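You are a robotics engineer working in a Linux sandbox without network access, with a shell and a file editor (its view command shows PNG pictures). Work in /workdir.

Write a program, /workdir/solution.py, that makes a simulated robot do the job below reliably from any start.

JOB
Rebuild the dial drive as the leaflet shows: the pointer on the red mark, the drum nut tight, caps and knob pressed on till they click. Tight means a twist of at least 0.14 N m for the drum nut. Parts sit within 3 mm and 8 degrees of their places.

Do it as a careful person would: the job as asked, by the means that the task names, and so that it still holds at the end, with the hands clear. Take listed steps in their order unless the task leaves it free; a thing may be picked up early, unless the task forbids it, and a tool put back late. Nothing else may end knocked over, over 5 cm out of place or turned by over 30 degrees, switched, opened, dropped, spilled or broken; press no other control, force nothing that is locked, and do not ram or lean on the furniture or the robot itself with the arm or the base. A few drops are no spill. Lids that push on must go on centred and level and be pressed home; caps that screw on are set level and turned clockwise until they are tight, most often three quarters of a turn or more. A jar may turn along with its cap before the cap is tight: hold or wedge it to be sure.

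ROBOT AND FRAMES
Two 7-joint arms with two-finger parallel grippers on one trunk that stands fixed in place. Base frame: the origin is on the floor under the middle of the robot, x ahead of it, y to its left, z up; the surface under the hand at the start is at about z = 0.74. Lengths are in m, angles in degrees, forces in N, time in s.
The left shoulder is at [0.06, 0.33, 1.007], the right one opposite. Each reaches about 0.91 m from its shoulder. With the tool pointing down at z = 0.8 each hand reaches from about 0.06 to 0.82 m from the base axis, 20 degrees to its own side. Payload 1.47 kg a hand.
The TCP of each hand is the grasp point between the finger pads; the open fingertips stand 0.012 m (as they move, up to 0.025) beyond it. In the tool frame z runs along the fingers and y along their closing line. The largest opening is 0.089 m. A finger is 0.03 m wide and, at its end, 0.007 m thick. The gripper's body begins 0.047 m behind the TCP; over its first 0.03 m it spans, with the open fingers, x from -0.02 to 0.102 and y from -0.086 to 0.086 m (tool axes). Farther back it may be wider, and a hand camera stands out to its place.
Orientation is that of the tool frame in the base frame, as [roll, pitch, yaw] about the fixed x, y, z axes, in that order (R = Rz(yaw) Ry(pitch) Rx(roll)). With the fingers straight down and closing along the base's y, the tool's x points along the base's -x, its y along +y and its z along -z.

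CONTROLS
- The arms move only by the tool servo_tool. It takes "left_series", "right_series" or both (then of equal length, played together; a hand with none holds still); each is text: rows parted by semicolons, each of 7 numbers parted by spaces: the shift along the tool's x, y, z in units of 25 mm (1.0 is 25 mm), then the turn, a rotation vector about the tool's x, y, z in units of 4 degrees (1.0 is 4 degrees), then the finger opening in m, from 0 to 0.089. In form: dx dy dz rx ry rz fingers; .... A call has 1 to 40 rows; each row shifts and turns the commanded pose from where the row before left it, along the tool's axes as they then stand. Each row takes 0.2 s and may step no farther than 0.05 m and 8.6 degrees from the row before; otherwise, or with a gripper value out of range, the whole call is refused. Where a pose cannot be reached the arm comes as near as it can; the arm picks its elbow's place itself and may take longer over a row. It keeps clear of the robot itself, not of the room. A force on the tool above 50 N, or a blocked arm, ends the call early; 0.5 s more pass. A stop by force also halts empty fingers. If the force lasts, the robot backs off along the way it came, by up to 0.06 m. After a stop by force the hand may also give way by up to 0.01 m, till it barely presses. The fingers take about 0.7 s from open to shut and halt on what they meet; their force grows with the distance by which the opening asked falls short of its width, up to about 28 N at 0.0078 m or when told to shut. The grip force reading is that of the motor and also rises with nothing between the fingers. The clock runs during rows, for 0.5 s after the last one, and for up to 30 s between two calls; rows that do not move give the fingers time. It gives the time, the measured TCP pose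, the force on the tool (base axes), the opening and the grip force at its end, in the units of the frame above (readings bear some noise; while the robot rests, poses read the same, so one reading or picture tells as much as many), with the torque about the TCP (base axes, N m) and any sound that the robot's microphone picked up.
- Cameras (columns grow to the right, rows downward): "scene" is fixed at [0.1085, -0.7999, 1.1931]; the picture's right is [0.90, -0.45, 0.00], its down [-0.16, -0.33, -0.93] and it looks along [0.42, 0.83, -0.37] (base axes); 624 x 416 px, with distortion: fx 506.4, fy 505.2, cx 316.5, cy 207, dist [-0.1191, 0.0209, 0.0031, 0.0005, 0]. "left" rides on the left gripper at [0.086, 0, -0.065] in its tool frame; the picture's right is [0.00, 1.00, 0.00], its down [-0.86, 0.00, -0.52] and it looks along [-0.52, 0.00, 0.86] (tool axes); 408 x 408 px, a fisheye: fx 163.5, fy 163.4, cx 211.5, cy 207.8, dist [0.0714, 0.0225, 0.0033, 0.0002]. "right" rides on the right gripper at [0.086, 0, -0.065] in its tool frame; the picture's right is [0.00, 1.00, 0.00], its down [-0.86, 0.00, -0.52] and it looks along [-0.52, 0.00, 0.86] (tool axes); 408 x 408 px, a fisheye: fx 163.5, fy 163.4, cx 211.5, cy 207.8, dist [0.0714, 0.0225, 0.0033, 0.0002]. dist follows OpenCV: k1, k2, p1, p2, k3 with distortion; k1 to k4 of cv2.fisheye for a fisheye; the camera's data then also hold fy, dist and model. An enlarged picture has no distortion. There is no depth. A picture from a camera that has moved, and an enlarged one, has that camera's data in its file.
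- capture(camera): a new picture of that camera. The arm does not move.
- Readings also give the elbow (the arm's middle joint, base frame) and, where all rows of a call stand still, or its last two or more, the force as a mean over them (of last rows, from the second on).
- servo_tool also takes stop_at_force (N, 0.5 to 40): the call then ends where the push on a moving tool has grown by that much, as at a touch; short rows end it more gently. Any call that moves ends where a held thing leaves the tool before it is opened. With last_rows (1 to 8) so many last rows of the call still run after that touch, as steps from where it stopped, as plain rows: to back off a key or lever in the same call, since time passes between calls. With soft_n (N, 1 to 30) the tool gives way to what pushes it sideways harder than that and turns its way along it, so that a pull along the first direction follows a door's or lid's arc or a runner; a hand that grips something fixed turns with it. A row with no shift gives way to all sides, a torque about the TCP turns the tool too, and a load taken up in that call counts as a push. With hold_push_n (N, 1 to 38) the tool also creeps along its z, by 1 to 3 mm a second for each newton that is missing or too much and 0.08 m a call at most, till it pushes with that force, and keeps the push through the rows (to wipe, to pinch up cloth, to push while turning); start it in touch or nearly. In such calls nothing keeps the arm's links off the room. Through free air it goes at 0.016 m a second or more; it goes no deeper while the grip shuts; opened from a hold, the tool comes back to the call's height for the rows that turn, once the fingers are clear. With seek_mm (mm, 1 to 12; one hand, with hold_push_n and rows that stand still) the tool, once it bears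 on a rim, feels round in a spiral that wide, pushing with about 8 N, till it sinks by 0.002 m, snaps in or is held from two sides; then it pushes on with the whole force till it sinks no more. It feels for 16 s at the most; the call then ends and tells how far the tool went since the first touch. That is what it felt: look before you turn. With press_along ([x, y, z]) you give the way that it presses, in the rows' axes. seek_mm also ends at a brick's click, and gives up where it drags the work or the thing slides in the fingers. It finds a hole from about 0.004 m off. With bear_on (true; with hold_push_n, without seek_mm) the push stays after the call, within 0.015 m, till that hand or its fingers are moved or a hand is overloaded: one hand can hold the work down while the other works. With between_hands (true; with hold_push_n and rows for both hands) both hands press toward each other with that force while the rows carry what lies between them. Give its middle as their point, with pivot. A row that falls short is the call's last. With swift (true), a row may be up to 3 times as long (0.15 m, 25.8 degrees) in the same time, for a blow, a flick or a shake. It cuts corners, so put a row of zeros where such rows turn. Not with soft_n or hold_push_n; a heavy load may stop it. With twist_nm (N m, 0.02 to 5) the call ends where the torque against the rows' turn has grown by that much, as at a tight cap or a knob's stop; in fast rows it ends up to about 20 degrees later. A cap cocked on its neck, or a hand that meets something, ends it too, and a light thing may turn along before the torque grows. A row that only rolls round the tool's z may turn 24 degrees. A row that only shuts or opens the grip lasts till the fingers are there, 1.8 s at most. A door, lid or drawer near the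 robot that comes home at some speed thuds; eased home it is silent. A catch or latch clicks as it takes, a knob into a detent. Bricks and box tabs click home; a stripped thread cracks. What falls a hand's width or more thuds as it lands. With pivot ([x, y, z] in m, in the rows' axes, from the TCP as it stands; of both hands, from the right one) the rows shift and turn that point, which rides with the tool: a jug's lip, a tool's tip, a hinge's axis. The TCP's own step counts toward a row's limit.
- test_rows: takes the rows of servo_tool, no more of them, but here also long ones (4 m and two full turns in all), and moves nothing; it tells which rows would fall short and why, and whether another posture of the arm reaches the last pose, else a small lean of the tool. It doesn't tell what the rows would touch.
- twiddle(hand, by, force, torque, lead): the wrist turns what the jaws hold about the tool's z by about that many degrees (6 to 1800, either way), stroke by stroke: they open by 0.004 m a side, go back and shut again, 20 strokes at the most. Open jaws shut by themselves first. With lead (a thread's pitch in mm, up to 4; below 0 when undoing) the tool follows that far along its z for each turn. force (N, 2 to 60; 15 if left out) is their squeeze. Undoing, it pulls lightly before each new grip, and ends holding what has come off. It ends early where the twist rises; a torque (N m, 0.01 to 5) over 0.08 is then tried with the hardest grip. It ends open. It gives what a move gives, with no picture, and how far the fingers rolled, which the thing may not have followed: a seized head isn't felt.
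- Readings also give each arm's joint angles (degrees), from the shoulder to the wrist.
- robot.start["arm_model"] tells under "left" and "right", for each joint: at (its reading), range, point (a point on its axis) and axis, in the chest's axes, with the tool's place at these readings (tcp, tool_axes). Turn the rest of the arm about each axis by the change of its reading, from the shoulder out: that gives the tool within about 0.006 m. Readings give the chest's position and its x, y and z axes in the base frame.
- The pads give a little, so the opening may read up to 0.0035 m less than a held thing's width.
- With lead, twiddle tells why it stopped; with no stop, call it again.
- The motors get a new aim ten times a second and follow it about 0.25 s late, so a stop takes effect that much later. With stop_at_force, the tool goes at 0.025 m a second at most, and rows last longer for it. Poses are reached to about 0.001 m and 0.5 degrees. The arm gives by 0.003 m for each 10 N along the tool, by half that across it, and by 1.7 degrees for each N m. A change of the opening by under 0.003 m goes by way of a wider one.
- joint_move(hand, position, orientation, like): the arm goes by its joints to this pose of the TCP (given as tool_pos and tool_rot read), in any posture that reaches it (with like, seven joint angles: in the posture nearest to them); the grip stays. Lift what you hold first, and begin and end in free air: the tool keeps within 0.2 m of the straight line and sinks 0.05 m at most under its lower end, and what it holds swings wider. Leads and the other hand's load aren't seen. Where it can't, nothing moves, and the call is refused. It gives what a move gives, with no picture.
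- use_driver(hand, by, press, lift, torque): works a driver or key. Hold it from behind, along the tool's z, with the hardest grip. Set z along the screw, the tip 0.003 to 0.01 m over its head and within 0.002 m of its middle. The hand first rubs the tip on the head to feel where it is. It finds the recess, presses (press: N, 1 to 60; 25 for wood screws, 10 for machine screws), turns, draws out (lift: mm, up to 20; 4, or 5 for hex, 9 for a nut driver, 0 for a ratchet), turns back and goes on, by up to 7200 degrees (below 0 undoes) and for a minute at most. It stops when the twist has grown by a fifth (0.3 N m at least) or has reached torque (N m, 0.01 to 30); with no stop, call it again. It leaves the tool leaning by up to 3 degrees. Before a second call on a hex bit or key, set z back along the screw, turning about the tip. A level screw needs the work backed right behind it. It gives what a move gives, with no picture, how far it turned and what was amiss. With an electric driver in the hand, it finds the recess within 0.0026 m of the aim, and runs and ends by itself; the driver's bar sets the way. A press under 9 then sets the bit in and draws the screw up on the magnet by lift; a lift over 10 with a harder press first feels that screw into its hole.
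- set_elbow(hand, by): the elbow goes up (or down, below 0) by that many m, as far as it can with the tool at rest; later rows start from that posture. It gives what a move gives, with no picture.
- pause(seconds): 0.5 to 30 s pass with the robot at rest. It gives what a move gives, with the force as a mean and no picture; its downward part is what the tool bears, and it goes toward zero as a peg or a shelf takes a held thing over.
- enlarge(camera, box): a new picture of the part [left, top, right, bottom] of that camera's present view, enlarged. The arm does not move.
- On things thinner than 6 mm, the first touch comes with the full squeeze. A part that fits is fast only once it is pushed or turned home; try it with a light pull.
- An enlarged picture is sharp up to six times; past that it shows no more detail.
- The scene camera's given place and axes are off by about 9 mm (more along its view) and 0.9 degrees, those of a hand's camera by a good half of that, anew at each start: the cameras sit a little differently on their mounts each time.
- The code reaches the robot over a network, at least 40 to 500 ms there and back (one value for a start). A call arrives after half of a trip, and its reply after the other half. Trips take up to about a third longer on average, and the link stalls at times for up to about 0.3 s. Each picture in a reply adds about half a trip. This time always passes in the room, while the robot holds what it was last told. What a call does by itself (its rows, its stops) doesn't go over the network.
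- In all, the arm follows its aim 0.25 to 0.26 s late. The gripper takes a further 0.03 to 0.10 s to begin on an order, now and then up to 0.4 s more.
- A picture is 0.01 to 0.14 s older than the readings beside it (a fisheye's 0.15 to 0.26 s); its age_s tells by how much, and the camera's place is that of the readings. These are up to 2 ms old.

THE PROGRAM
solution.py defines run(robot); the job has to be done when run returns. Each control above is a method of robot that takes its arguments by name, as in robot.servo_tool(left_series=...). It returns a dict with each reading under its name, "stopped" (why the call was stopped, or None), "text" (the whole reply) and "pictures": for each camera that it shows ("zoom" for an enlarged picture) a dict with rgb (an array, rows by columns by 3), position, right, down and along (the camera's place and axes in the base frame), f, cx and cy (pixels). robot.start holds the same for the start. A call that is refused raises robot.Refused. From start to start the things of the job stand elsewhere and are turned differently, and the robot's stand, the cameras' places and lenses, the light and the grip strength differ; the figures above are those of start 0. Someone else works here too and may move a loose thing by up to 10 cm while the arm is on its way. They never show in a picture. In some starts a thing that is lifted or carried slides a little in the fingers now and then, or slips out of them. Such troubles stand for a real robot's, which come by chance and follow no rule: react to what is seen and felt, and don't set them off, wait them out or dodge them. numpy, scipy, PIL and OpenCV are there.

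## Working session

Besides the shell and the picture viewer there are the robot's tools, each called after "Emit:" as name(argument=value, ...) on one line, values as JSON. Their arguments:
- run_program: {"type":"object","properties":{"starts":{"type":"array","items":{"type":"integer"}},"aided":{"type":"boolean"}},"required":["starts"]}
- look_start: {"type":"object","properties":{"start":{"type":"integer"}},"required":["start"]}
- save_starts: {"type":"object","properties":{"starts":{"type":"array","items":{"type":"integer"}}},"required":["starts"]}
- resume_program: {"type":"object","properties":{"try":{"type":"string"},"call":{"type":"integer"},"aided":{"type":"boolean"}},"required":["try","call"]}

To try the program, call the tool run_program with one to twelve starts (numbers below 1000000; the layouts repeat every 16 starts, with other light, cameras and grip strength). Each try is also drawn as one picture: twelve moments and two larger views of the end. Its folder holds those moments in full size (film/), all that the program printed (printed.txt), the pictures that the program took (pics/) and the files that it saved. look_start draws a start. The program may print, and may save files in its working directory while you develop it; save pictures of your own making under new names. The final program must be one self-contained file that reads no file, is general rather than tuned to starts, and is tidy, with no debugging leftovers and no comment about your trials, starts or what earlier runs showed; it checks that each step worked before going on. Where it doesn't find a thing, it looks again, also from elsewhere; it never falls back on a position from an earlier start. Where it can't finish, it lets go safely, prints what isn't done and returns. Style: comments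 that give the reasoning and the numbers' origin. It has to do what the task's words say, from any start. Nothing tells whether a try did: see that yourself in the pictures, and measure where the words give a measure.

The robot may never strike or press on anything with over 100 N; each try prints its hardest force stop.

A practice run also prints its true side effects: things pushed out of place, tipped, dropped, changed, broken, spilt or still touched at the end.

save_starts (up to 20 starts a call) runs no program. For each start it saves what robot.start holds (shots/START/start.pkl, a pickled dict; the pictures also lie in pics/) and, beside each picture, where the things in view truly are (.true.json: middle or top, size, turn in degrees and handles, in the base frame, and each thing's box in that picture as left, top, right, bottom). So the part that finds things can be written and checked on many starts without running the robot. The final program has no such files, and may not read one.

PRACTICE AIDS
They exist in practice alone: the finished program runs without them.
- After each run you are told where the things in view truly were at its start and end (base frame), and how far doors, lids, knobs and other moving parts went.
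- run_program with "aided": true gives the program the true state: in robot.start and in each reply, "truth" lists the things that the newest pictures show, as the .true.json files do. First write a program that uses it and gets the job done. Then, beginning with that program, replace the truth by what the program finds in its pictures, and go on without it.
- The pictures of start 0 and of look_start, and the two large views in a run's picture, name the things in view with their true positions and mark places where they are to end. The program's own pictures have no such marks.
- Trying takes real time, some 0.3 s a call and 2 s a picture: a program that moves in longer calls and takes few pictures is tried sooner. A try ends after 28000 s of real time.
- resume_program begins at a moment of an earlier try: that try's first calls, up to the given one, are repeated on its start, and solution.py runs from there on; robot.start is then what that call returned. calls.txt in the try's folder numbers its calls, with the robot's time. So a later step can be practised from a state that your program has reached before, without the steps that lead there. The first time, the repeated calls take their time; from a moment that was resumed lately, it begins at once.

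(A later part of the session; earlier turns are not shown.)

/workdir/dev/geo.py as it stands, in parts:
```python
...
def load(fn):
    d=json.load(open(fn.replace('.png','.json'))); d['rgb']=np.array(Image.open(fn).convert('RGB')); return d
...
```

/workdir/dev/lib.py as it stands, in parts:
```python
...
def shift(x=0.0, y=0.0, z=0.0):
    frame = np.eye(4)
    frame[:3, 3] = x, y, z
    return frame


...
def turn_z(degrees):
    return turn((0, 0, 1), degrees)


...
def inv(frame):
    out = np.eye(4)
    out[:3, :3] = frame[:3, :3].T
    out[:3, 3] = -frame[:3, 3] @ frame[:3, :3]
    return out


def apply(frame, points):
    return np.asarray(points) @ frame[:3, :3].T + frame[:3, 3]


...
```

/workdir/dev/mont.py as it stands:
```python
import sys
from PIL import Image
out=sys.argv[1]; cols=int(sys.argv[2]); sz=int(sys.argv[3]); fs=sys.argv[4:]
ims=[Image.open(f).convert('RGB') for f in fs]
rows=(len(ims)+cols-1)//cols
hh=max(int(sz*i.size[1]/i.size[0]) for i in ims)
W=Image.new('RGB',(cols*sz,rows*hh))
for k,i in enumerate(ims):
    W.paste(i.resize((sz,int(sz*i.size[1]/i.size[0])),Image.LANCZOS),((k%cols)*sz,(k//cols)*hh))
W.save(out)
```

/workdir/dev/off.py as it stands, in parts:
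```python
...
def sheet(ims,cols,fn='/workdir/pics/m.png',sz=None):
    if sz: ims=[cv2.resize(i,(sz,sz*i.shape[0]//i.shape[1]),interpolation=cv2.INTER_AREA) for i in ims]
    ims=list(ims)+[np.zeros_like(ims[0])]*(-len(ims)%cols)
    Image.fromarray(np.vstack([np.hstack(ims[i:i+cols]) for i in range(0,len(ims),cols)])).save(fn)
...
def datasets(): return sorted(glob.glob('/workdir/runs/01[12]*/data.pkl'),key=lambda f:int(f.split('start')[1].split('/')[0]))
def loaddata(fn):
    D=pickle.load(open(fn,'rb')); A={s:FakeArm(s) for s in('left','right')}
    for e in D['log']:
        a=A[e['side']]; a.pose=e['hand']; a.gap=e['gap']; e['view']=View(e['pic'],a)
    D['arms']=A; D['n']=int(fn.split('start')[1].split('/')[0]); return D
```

```bash
cd /workdir && cat dev/d_common.py dev/d_phys.py dev/d_data.py dev/t8.py; ls runs shots
```

```text
import pickle, time
np.set_printoptions(precision=2,suppress=True,linewidth=200)
def truth(reply,name): return [t for t in reply['truth'] if name in t['name']]
def park(a,first=False):
    p=(0.36,a.sign*0.42,1.02); g=hand_frame(p,a.yaw_for(p,40))
    if first: a.reset_posture(g)
    else: a.travel(g,0.92)
def calib(a,ch,S):
    for roll,lean,dist in ((30,0,.21),(30,-22,.2),(90,0,.2),(150,0,.21),(60,15,.21)):
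        T=apply(ch,DIAL_MIDDLE)
        g=a.frame_to_see(T,dist,roll,lean)
        for _ in range(20):
            if a.stretch(g)<.62: break
            g=shift(*unit((a.shoulder-g[:3,3])*(1,1,0))*.01)@g
        a.travel(g,.88); v=a.look(T,.1)
        sc,fr=search_dial(v,ch[:3,3],.025,heading(ch[:3,0])+np.arange(-6,6.1,1),.001)
        m=lock_on_dial(v,fr)
        if m: S.append((v,m)); ch,e=calibrate(fr if len(S)==1 else ch,S)
    print('calib',ch[:3,3]*1000,heading(ch[:3,0]),a.mount[:3,3]*1000,np.degrees(rotvec(a.mount)),np.array(e))
    return ch
def show(a,tag):
    r=a.reply
    print(tag,'t%.1f'%r['clock'],a.pose[:3,3]*1000,'F',a.force,'T',a.torque,'gap',a.gap,r[a.side+'_gripper_force'],(r['stopped'] or '')[:70],{k:v for k,v in r.items() if not k.startswith(('left','right','chest','stopped')) and k not in('text','truth','pictures','clock','stopped')})
LOG=[]
def keep(tag,v,**k):
    LOG.append(dict(tag=tag,side=v.arm.side,hand=v.hand,gap=v.gap,mount=v.arm.mount.copy(),pic=dict(rgb=v.rgb,f=v.f,cx=v.middle[0],cy=v.middle[1],position=v.given[:3,3],right=v.given[:3,0],down=v.given[:3,1],along=v.given[:3,2]),**k))

import pickle, time
np.set_printoptions(precision=2,suppress=True,linewidth=200)
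def truth(reply,name): return [t for t in reply['truth'] if name in t['name']]
def park(a,first=False):
    p=(0.36,a.sign*0.42,1.02); g=hand_frame(p,a.yaw_for(p,40))
    if first: a.reset_posture(g)
    else: a.travel(g,0.92)
def calib(a,ch,S):
    for roll,lean,dist in ((30,0,.21),(30,-22,.2),(90,0,.2),(150,0,.21),(60,15,.21)):
        T=apply(ch,DIAL_MIDDLE)
        g=a.frame_to_see(T,dist,roll,lean)
        for _ in range(20):
            if a.stretch(g)<.62: break
            g=shift(*unit((a.shoulder-g[:3,3])*(1,1,0))*.01)@g
        a.travel(g,.88); v=a.look(T,.1)
        sc,fr=search_dial(v,ch[:3,3],.025,heading(ch[:3,0])+np.arange(-6,6.1,1),.001)
        m=lock_on_dial(v,fr)
        if m: S.append((v,m)); ch,e=calibrate(fr if len(S)==1 else ch,S)
    print('calib',ch[:3,3]*1000,heading(ch[:3,0]),a.mount[:3,3]*1000,np.degrees(rotvec(a.mount)),np.array(e))
    return ch
def show(a,tag):
    r=a.reply
    print(tag,'t%.1f'%r['clock'],a.pose[:3,3]*1000,'F',a.force,'T',a.torque,'gap',a.gap,r[a.side+'_gripper_force'],(r['stopped'] or '')[:70],{k:v for k,v in r.items() if not k.startswith(('left','right','chest','stopped')) and k not in('text','truth','pictures','clock','stopped')})
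def run(robot):
    L,R=Arm(robot,'left'),Arm(robot,'right')
    T=robot.start
    t=truth(T,'chassis')[0]; ch=shift(*t['centre'][:2],.771)@turn_z(t['yaw'])
    park(L,True); park(R,True)
    a=R; ch=calib(a,ch,[])
    z0=ch[2,3]-.02
    def pick(name,near,width,lift,yaw=None):
        t=min(truth(T,name),key=lambda t:np.linalg.norm(np.array(t['centre'][:2])-near))
        p=np.r_[t['centre'][:2],z0+lift+fingertip(width)]
        if yaw is None: yaw=a.yaw_for(p,30)
        a.gap_asked=width+.02
        g=hand_frame(p,yaw); a.travel(shift(z=.01)@g,.86); a.line(g,.005,hold=1); a.home_in(g)
        a.fingers(0); show(a,'grip '+name)
        zg=a.pose[2,3]-z0
        a.line(shift(z=.05)@a.aim)
        a.look(apply(a.pose,(0,0,.02)),.03)
        return zg
    def put(post,zg,seat,f=5,off=(0,0)):
        p=apply(ch,post.foot); g=hand_frame(p+[*off,post.top+zg+.004],a.yaw_for(p,30))
        a.travel(g,.87); a.home_in(g,.0003); a.look(apply(a.pose,(0,0,.03)),.04); show(a,'over')
        print('  miss',(a.pose-g)[:3,3]*1000)
        a.line(shift(z=seat-post.top-.004-.003)@a.aim,.002,stop_at_force=f); show(a,'down')
        print('  bottom at',(a.pose[2,3]-zg-ch[2,3])*1000)
        a.look(apply(a.pose,(0,0,.02)),.03)
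    def release(w,zg):
        a.fingers(w+.014); a.line(shift(z=.04)@a.aim,.01); a.look(apply(a.pose,(0,0,.06)),.03)
    def press(zg,fs):
        for f in fs:
            a.play([],hold=8,hold_push_n=f); show(a,'push %d'%f); print('  bottom at',(a.pose[2,3]-zg-ch[2,3])*1000)
    zg=pick('pulley',(.4,-.03),.023,.0015); put(AXLES[1],zg,.006); release(.023,zg)
    zg=pick('cap',(.35,0.2),.013,.003); put(AXLES[1],zg,.015); press(zg,(8,14,20,28)); release(.013,zg)
    zg=pick('drum',(.38,-.22),.022,.011); put(DRUM_SHAFT,zg,.006); release(.022,zg)
    zg=pick('flywheel',(.4,0),.048,.003); put(DRIVE_SHAFT,zg,.004); release(.048,zg)
    zg=pick('knob',(.4,0),.032,.006); put(DRIVE_SHAFT,zg,.016); press(zg,(8,14,20,28)); release(.032,zg)
    zg=pick('nut',(.4,0),.022,.003); put(DRUM_SHAFT,zg,.026,3)
    for k in range(3):
        a.note(robot.twiddle(hand=a.side,by=1800,force=20,torque=.2,lead=1.0)); a.aim=a.pose; show(a,'twiddle'); print(a.reply['text'][:400]);print('  bottom at',(a.pose[2,3]-zg-ch[2,3])*1000)
        a.look(apply(a.pose,(0,0,.02)),.03)
        if a.reply['stopped']: break
    release(.022,zg)
    park(a)

import pickle, time
np.set_printoptions(precision=2,suppress=True,linewidth=200)
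def truth(reply,name): return [t for t in reply['truth'] if name in t['name']]
def park(a,first=False):
    p=(0.36,a.sign*0.42,1.02); g=hand_frame(p,a.yaw_for(p,40))
    if first: a.reset_posture(g)
    else: a.travel(g,0.92)
def calib(a,ch,S):
    for roll,lean,dist in ((30,0,.21),(30,-22,.2),(90,0,.2),(150,0,.21),(60,15,.21)):
        T=apply(ch,DIAL_MIDDLE)
        g=a.frame_to_see(T,dist,roll,lean)
        for _ in range(20):
            if a.stretch(g)<.62: break
            g=shift(*unit((a.shoulder-g[:3,3])*(1,1,0))*.01)@g
        a.travel(g,.88); v=a.look(T,.1)
        sc,fr=search_dial(v,ch[:3,3],.025,heading(ch[:3,0])+np.arange(-6,6.1,1),.001)
        m=lock_on_dial(v,fr)
        if m: S.append((v,m)); ch,e=calibrate(fr if len(S)==1 else ch,S)
    print('calib',ch[:3,3]*1000,heading(ch[:3,0]),a.mount[:3,3]*1000,np.degrees(rotvec(a.mount)),np.array(e))
    return ch
def show(a,tag):
    r=a.reply
    print(tag,'t%.1f'%r['clock'],a.pose[:3,3]*1000,'F',a.force,'T',a.torque,'gap',a.gap,r[a.side+'_gripper_force'],(r['stopped'] or '')[:70],{k:v for k,v in r.items() if not k.startswith(('left','right','chest','stopped')) and k not in('text','truth','pictures','clock','stopped')})
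LOG=[]
def keep(tag,v,**k):
    LOG.append(dict(tag=tag,side=v.arm.side,hand=v.hand,gap=v.gap,mount=v.arm.mount.copy(),pic=dict(rgb=v.rgb,f=v.f,cx=v.middle[0],cy=v.middle[1],position=v.given[:3,3],right=v.given[:3,0],down=v.given[:3,1],along=v.given[:3,2]),**k))
_tr=Arm.travel
def tr(a,goal,h,step=.04):
    try: _tr(a,goal,h,step); bad=''
    except Trouble as e: bad='FAIL '+str(e)+a.reply['text'][-300:].replace('\n',';')
    open('j.txt','a').write(f"{a.side} {goal[:3,3]*1000} roll {a.roll(goal):.0f} st {a.stretch(goal):.3f} {a.reply[a.side+'_joint angles']} {apart(a.pose,goal)[0]*1000:.1f} {bad}\n")
Arm.travel=tr
def run(robot):
    L,R=Arm(robot,'left'),Arm(robot,'right')
    T=robot.start
    things={}
    def add(r):
        for t in r.get('truth',[]): things[(t['name'],tuple(t['centre']))]=t
    add(T)
    t=truth(T,'chassis')[0]; ch=shift(*t['centre'][:2],.771)@turn_z(t['yaw'])
    for a in (L,R):
        p=(0.50,-0.04+a.sign*0.2,1.03); a.reset_posture(hand_frame(p,a.yaw_for(p,30)))
    for a in (L,R):
        for x in (0.38,0.67):
            for dy in (-.1,.1):
                keep('over',a.look((x,a.pose[1,3]+dy,.755),.17))
    park(R)
    S=[]
    def near(a,g):
        for _ in range(30):
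            if a.stretch(g)<.625: break
            g=shift(*unit((a.shoulder-g[:3,3])*(1,1,0))*.01)@g
        return g
    for a in (L,R):
        for roll,lean,dist in ((25,10,.22),(25,-22,.2),(90,0,.21),(150,0,.21)):
            P=apply(ch,DIAL_MIDDLE)
            a.travel(near(a,a.frame_to_see(P,dist,roll,lean)),.86); v=a.look(P,.1); keep('dial',v)
        todo=[t for t in things.values() if any(n in t['name'] for n in('pulley','cap','drum','fly','knob','pointer')) and (t['centre'][1]>ch[1,3])==(a is L)]
        todo.sort(key=lambda t:heading(np.array(t['centre'][:2])-ch[:2,3])*a.sign%360)
        for k,t in enumerate(todo):
            P=np.array(t['centre'])
            odd=t['tilt'] not in (0,180) or t['foot_top_z'][0]<.75 or 'pointer' in t['name']
            for roll in ((25,95) if odd else (25,)):
                g=near(a,a.frame_to_see(P,(.85-P[2]+.065)/.856,roll))
                a.travel(g,.85); keep('part',a.look(P,.045),truth=t)
        park(a)
    pickle.dump(dict(log=LOG,things=list(things.values()),start={k:v for k,v in T.items() if k!='pictures'}),open('data.pkl','wb'))
from off import *
fs=sorted(glob.glob('../runs/008_start2/pics/*zoom.png'))
A=[FakeArm('right'),FakeArm('left')]
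V=[loadview(f,A[i//10]) for i,f in enumerate(fs)]
ch=shift(.53,.03,.771)@turn_z(-93)
S=[]
for v in V:
    t=time.time()
    sc,fr=search_dial(v,ch[:3,3],.025,heading(ch[:3,0])+np.arange(-6,6.1,1),.001)
    t1=time.time()
    m=lock_on_dial(v,fr)
    if m: S.append((v,m)); ch,e=calibrate(fr if len(S)==1 else ch,S)
    print(round(sc,2),fr[:2,3]*1000,round(heading(fr[:3,0]),1),m and len(m[0]),ch[:3,3]*1000,v.arm.mount[:3,3]*1000,np.degrees(rotvec(v.arm.mount)),round(t1-t,2),round(time.time()-t1,2))
print(np.array(e))
runs:
002_start0
003_start0
004_start0
005_start2
006_start2
007_start2
008_start2
009_start6
010_start6
011_start16
011_start17
011_start18
011_start19
012_start16
012_start20
012_start21
012_start22
012_start23
012_start24
012_start25
012_start26
012_start27
012_start28
012_start29
012_start31

shots:
0
1
10
11
12
13
14
15
2
3
4
5
6
7
8
9
```

```bash
cd /workdir && ls start0/pics && cat start0/pics/000_left.json && ls shots/0 shots/0/* && cd dev && python3 -c "
from off import *
D=loaddata(datasets()[0])
for t in D['things']: print(t)
print([ (e['tag'],e['side']) for e in D['log']])
"
```

```text
000_left.json
000_left.png
000_right.json
000_right.png
000_scene.json
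000_scene.png
{"position": [0.3406, 0.1793, 1.0923], "right": [-0.0007, 1.0, 0.0004], "down": [0.8561, 0.0004, 0.5169], "along": [0.5169, 0.0007, -0.8561], "f": 163.5, "cx": 211.5, "cy": 207.8, "fy": 163.4, "dist": [0.0714, 0.0225, 0.0033, 0.0002], "model": "fisheye", "age_s": 0.227}shots/0/start.pkl

shots/0:
pics
start.pkl

shots/0/pics:
000_left.json
000_left.png
000_left.true.json
000_right.json
000_right.png
000_right.true.json
000_scene.json
000_scene.png
000_scene.true.json
{'name': 'dial drive chassis', 'centre': [0.68, -0.084, 0.781], 'size': [0.26, 0.122, 0.06], 'yaw': -95.0, 'tilt': 0, 'foot_top_z': [0.751, 0.811]}
{'name': 'nylon pulley', 'centre': [0.622, 0.16, 0.755], 'size': [0.023, 0.023, 0.009], 'yaw': -165.0, 'tilt': 0, 'foot_top_z': [0.751, 0.76]}
{'name': 'nylon pulley', 'centre': [0.592, 0.114, 0.755], 'size': [0.023, 0.023, 0.009], 'yaw': 78.0, 'tilt': 0, 'foot_top_z': [0.751, 0.76]}
{'name': 'nylon pulley', 'centre': [0.442, 0.177, 0.744], 'size': [0.023, 0.023, 0.009], 'yaw': 123.0, 'tilt': 180, 'foot_top_z': [0.74, 0.749]}
{'name': 'cord drum', 'centre': [0.431, -0.326, 0.761], 'size': [0.058, 0.058, 0.02], 'yaw': 92.0, 'tilt': 0, 'foot_top_z': [0.751, 0.771]}
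{'name': 'zinc flywheel', 'centre': [0.557, -0.259, 0.758], 'size': [0.048, 0.048, 0.014], 'yaw': -84.0, 'tilt': 0, 'foot_top_z': [0.751, 0.765]}
{'name': 'orange pointer', 'centre': [0.498, 0.084, 0.759], 'size': [0.026, 0.035, 0.017], 'yaw': 96.0, 'tilt': 0, 'foot_top_z': [0.751, 0.768]}
{'name': 'red axle cap', 'centre': [0.452, -0.074, 0.757], 'size': [0.013, 0.013, 0.012], 'yaw': 106.0, 'tilt': 0, 'foot_top_z': [0.751, 0.763]}
{'name': 'red axle cap', 'centre': [0.459, -0.152, 0.757], 'size': [0.013, 0.013, 0.012], 'yaw': 121.0, 'tilt': 0, 'foot_top_z': [0.751, 0.763]}
{'name': 'red axle cap', 'centre': [0.605, -0.356, 0.757], 'size': [0.013, 0.013, 0.012], 'yaw': 109.0, 'tilt': 0, 'foot_top_z': [0.751, 0.763]}
{'name': 'drum nut', 'centre': [0.426, 0.018, 0.757], 'size': [0.022, 0.022, 0.013], 'yaw': 176.0, 'tilt': 0, 'foot_top_z': [0.751, 0.764]}
{'name': 'black drive knob', 'centre': [0.545, -0.162, 0.761], 'size': [0.032, 0.032, 0.02], 'yaw': -26.0, 'tilt': 0, 'foot_top_z': [0.751, 0.771]}
{'name': 'green job board', 'centre': [0.585, -0.115, 0.745], 'size': [0.56, 0.33, 0.011], 'yaw': -90.0, 'tilt': 0, 'foot_top_z': [0.74, 0.751]}
{'name': 'blue t-shirt', 'centre': [0.622, 0.338, 0.788], 'corners': [[0.474, 0.402, 0.751], [0.521, 0.254, 0.746], [0.698, 0.275, 0.805], [0.693, 0.429, 0.747]], 'top_z': 0.888}
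{'name': 'wash basket', 'centre': [0.6, 0.33, 0.765], 'size': [0.35, 0.27, 0.05], 'yaw': -180.0, 'tilt': 0, 'foot_top_z': [0.74, 0.79]}
[('over', 'left'), ('over', 'left'), ('over', 'left'), ('over', 'left'), ('over', 'right'), ('over', 'right'), ('over', 'right'), ('over', 'right'), ('dial', 'left'), ('dial', 'left'), ('dial', 'left'), ('dial', 'left'), ('part', 'left'), ('part', 'left'), ('part', 'left'), ('part', 'left'), ('part', 'left'), ('part', 'left'), ('part', 'left'), ('part', 'left'), ('dial', 'right'), ('dial', 'right'), ('dial', 'right'), ('dial', 'right'), ('part', 'right'), ('part', 'right'), ('part', 'right'), ('part', 'right'), ('part', 'right')]
```

View /workdir/start0/pics/000_scene.png

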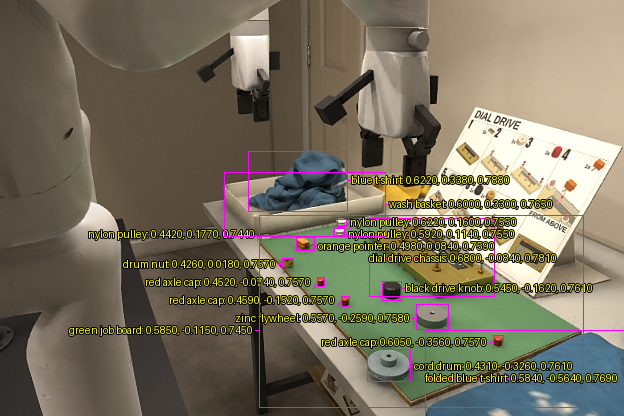

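```bash
cd /workdir/dev && cat > t10.py <<'EOF'
from off import *
name=sys.argv[1]; ims=[]
for fn in datasets():
    D=loaddata(fn)
    for e in D['log']:
        if e['tag']=='part' and name in e['truth']['name']:
            im=e['view'].rgb.copy()
            t=e['truth']
            cv2.putText(im,f"{D['n']} t{t['tilt']} z{t['foot_top_z'][0]}",(5,25),0,.8,(255,0,255),2)
            ims.append(im)
print(len(ims))
k=int(sys.argv[2]) if len(sys.argv)>2 else 0
sheet(ims[k:k+24],6,sz=280)
EOF
python3 t10.py pointer
```

```text
30
```

View /workdir/pics/m.png

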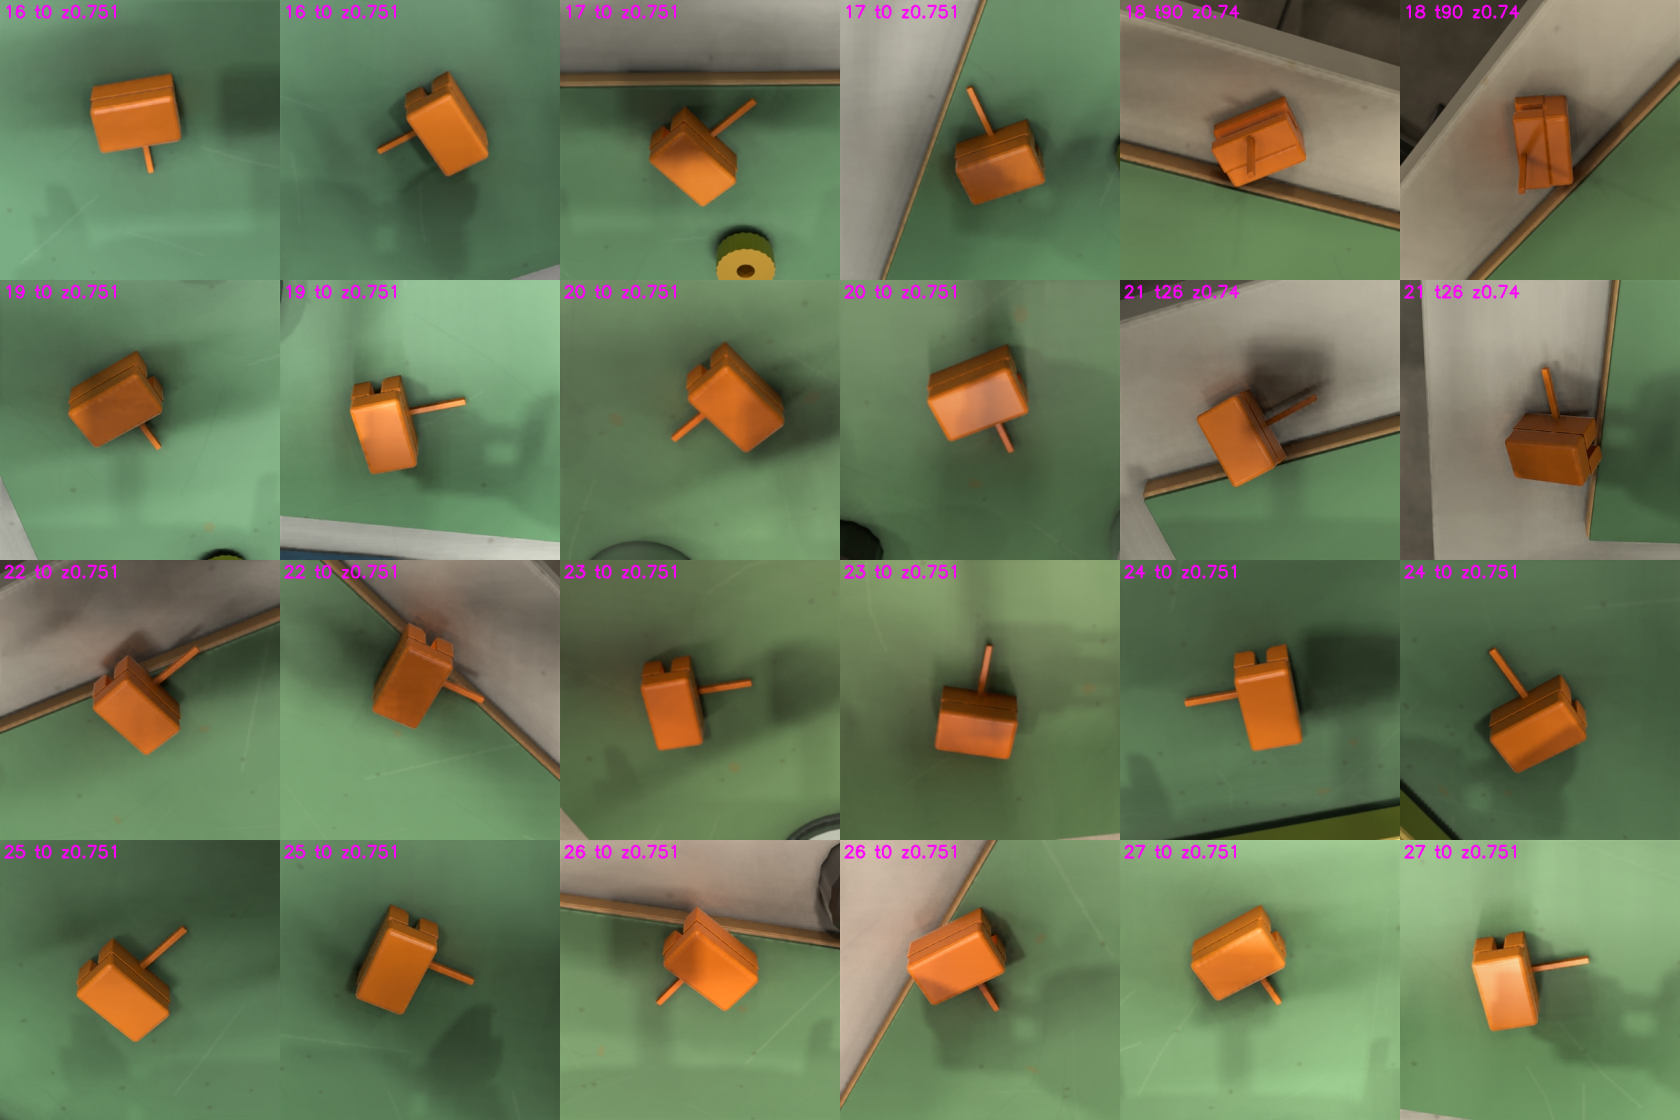

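```bash
cd /workdir/dev && cat > t11.py <<'EOF'
from off import *
odd=[];ims={}
for fn in datasets():
    D=loaddata(fn)
    for e in D['log']:
        if e['tag']=='part' and 'pointer' not in e['truth']['name']:
            im=e['view'].rgb.copy()
            t=e['truth']
            cv2.putText(im,f"{D['n']} t{t['tilt']} z{t['foot_top_z'][0]}",(5,25),0,.8,(255,0,255),2)
            if t['tilt']!=0: odd.append(im)
            else: ims.setdefault(t['name'],[]).append(im)
print(len(odd),{k:len(v) for k,v in ims.items()})
sheet(odd[:24],6,sz=280)
sheet([i for v in ims.values() for i in v[::len(v)//5][:5]],6,fn='/workdir/pics/m2.png',sz=280)
EOF
python3 t11.py
```

```text
22 {'nylon pulley': 44, 'drum nut': 16, 'red axle cap': 48, 'zinc flywheel': 10, 'cord drum': 15, 'black drive knob': 16}
```

View /workdir/pics/m.png

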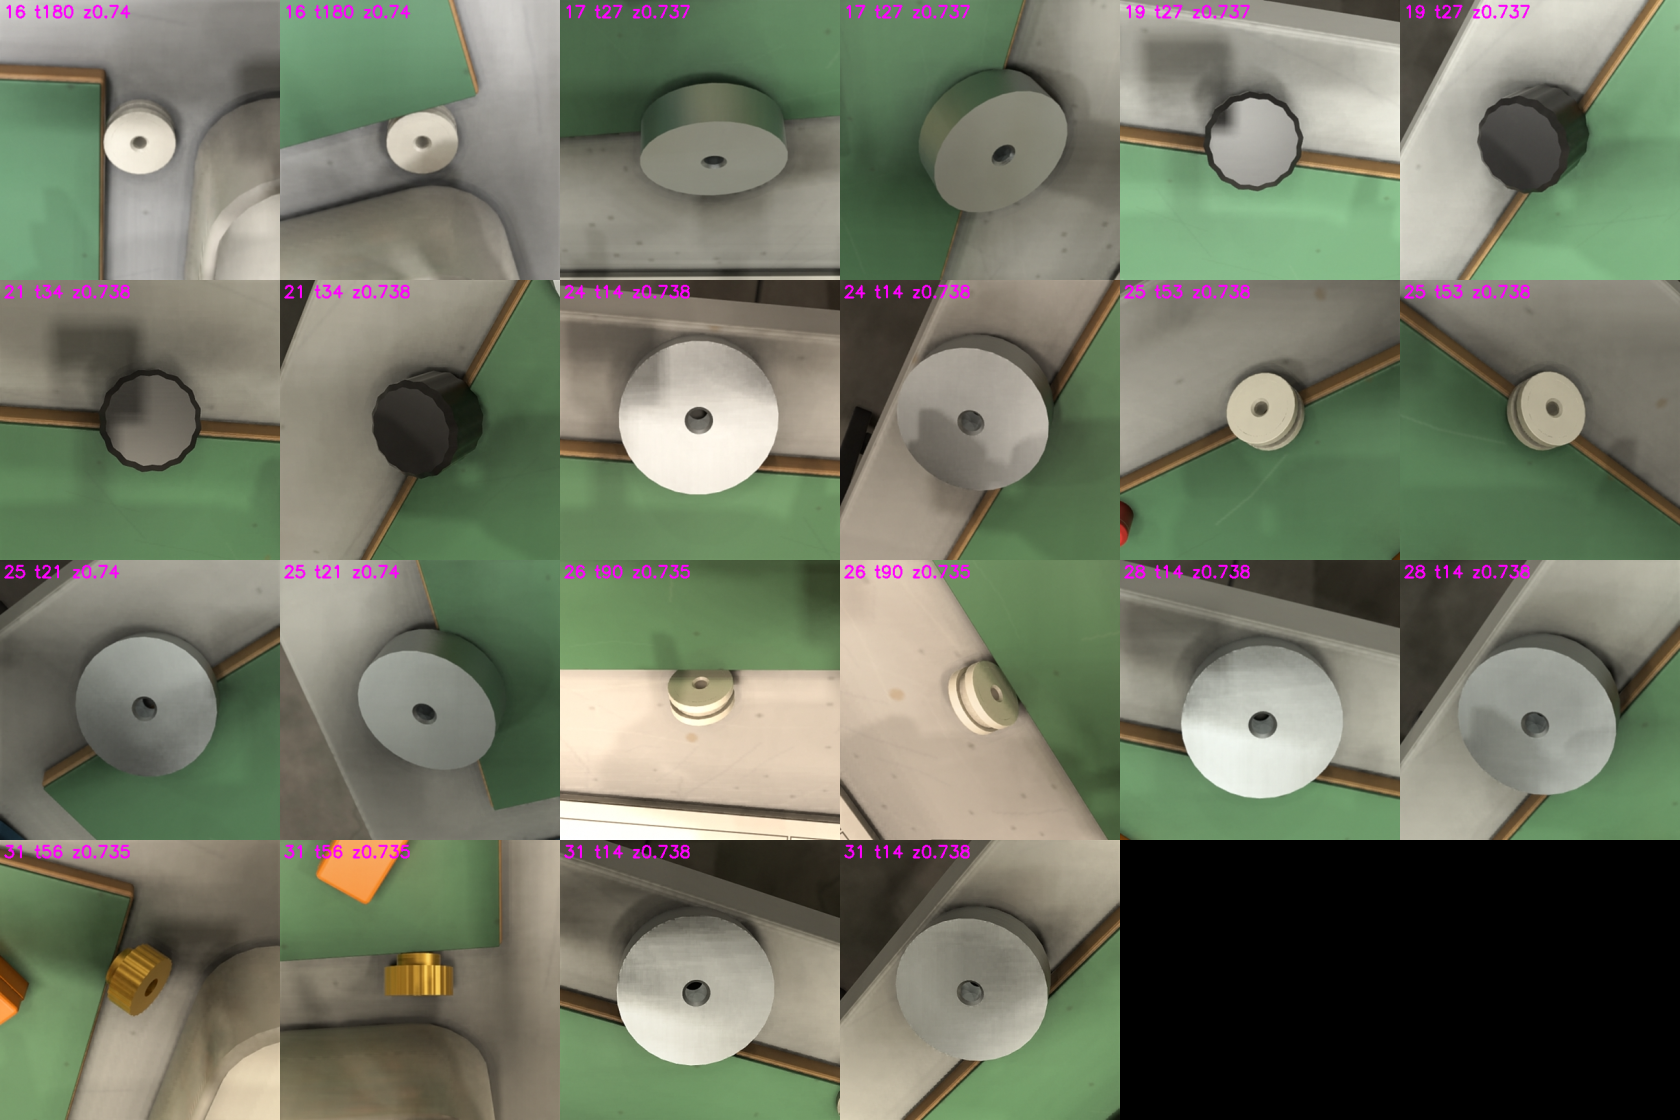

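View /workdir/pics/m2.png

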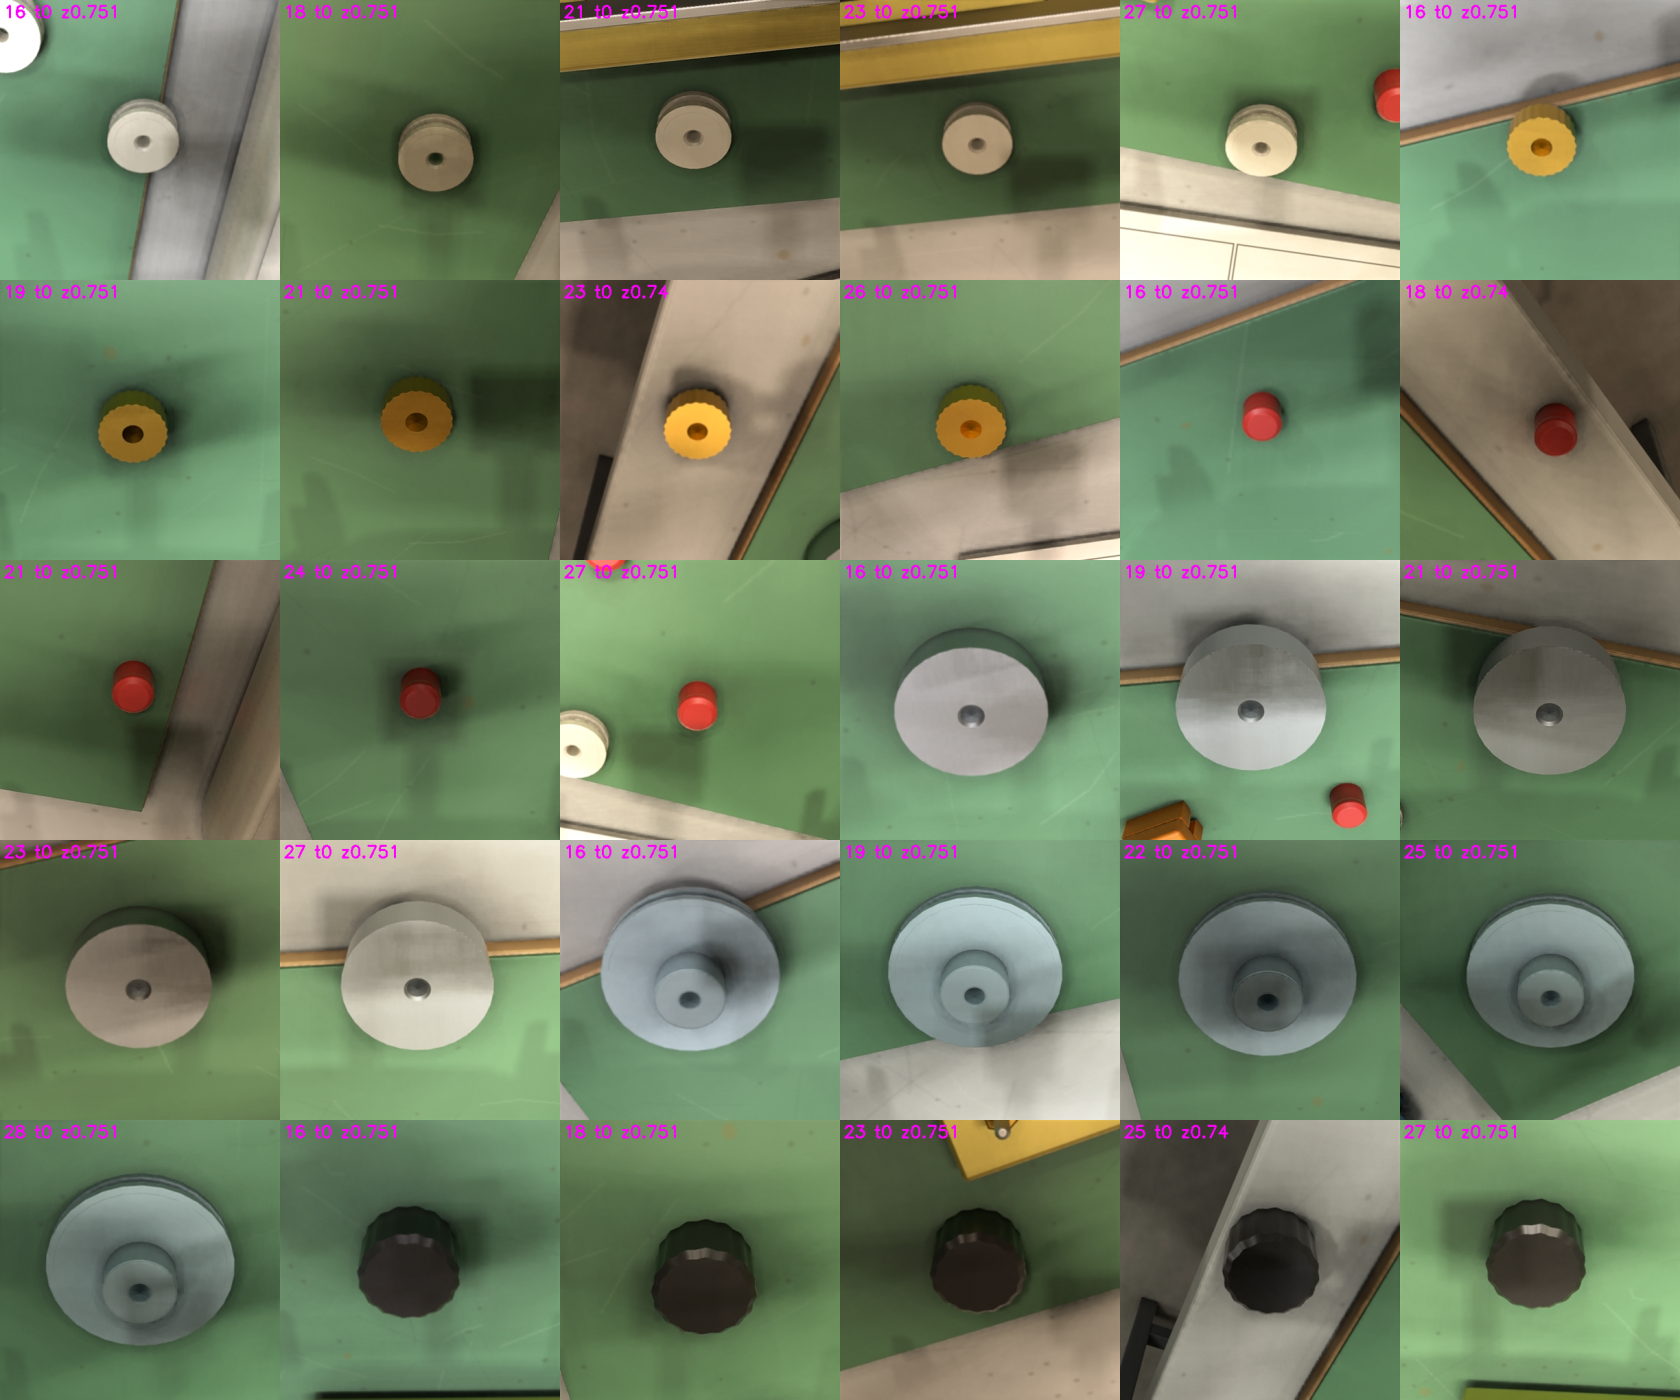

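```bash
cd /workdir/dev
cat > t12.py <<'EOF'
from off import *
for n in range(16):
    T={}
    for c in('scene','left','right'):
        d=json.load(open(f'../shots/{n}/pics/000_{c}.true.json'))
        for t in (d if isinstance(d,list) else d['things']): T[(t['name'],tuple(t['centre']))]=t
    T=list(T.values())
    b=[t for t in T if 'board' in t['name']][0]
    B=shift(*b['centre'])@turn_z(b['yaw']+90)
    s=f"{n} board {b['centre'][:2]} {b['yaw']} {b['size']} "
    for t in T:
        p=apply(inv(B),t['centre'])*1000
        if 'chassis' in t['name']: s+=f" CH({p[0]:.0f},{p[1]:.0f},{t['yaw']:.0f})"
        elif any(k in t['name'] for k in('pulley','cap','drum','fly','knob','pointer')):
            if t['foot_top_z'][0]<.75: s+=f" {t['name'].split()[-1]}({p[0]:.0f},{p[1]:.0f},t{t['tilt']})"
        elif 'board' not in t['name'] and 'shirt' not in t['name']: s+=f" [{t['name']} {p[0]:.0f},{p[1]:.0f} {t.get('size')} {t.get('yaw')}]"
    print(s)
EOF
python3 t12.py
```

```text
0 board [0.585, -0.115] -90.0 [0.56, 0.33, 0.011]  CH(95,31,-95) pulley(-143,292,t180) [wash basket 15,445 [0.35, 0.27, 0.05] -180.0]
1 board [0.535, -0.015] -90.0 [0.56, 0.33, 0.011]  CH(20,8,103) pulley(-180,173,t0) pulley(-195,-10,t0) flywheel(167,-84,t27) cap(-181,-112,t0) knob(-188,89,t0)
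2 board [0.485, 0.035] -90.0 [0.56, 0.33, 0.011]  CH(36,0,-90) pointer(-183,-145,t90) cap(-197,107,t0) [wash basket 15,445 [0.35, 0.27, 0.05] -180.0]
3 board [0.585, -0.015] -90.0 [0.56, 0.33, 0.011]  CH(93,-1,75) knob(-176,-75,t27)
4 board [0.635, -0.115] -90.0 [0.56, 0.33, 0.011]  CH(36,0,-90) nut(-196,178,t0) [wash basket 15,445 [0.35, 0.27, 0.05] -180.0]
5 board [0.546, -0.059] -89.0 [0.56, 0.33, 0.011]  CH(36,0,-89) pointer(-183,-226,t26) knob(-173,-85,t34) [wash basket 12,439 [0.35, 0.27, 0.05] -180.0]
6 board [0.484, -0.008] -92.0 [0.56, 0.33, 0.011]  CH(36,0,-92) [wash basket 1,438 [0.35, 0.27, 0.05] -180.0] [dial drive leaflet 332,14 [0.42, 0.193, 0.265] -99.0]
7 board [0.497, -0.157] -91.0 [0.56, 0.33, 0.011]  CH(36,-0,-91) nut(-199,-78,t0) [wash basket -5,437 [0.35, 0.27, 0.05] 180.0] [yellow duster 280,405 None None]
8 board [0.535, -0.015] -90.0 [0.56, 0.33, 0.011]  CH(36,0,-90) flywheel(-185,-146,t14)
9 board [0.495, -0.161] -90.0 [0.56, 0.33, 0.011]  CH(63,-15,-62) pulley(-169,123,t53) flywheel(-173,-222,t21) knob(-202,-51,t0) [wash basket 5,441 [0.35, 0.27, 0.05] -180.0]
10 board [0.585, -0.065] -90.0 [0.56, 0.33, 0.011]  CH(36,0,-90) pulley(174,66,t90) cap(-173,122,t0) cap(-186,180,t0) knob(-186,46,t0) [wash basket 15,445 [0.35, 0.27, 0.05] -180.0]
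11 board [0.635, 0.035] -90.0 [0.56, 0.33, 0.011]  CH(36,0,-90) [wash basket 15,445 [0.35, 0.27, 0.05] 180.0]
12 board [0.585, -0.015] -90.0 [0.56, 0.33, 0.011]  CH(95,-3,76) flywheel(-186,-37,t14)
13 board [0.535, -0.065] -90.0 [0.56, 0.33, 0.011]  CH(36,0,-90) pointer(-191,-179,t90) [wash basket 15,445 [0.35, 0.27, 0.05] -180.0]
14 board [0.635, -0.015] -90.0 [0.56, 0.33, 0.011]  CH(22,-31,88) pointer(-190,-158,t0)
15 board [0.535, -0.015] -90.0 [0.56, 0.33, 0.011]  CH(-50,38,-89) flywheel(-187,-34,t14) nut(-138,288,t56) [wash basket 15,445 [0.35, 0.27, 0.05] 180.0] [dial drive leaflet 326,-33 [0.42, 0.193, 0.265] -89.0]
```

```bash
cd /workdir/dev && ls ../runs/010_start6/pics | grep png | head -50 | tr '\n' ' '; python3 mont.py /workdir/pics/m.png 6 280 $(ls ../runs/010_start6/pics/*zoom.png | tail -n +6 | head -30)
```

```text
000_left.png 000_right.png 000_scene.png 006_zoom.png 010_zoom.png 014_zoom.png 017_zoom.png 022_zoom.png 035_zoom.png 043_zoom.png 047_zoom.png 052_zoom.png 061_zoom.png 066_zoom.png 069_zoom.png 080_zoom.png 091_zoom.png 100_zoom.png 104_zoom.png 108_zoom.png 115_zoom.png 119_zoom.png 122_zoom.png 127_zoom.png 140_zoom.png 149_zoom.png 152_zoom.png 161_zoom.png 170_zoom.png 175_zoom.png 178_zoom.png 182_zoom.png 186_zoom.png 190_zoom.png 194_zoom.png 
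```

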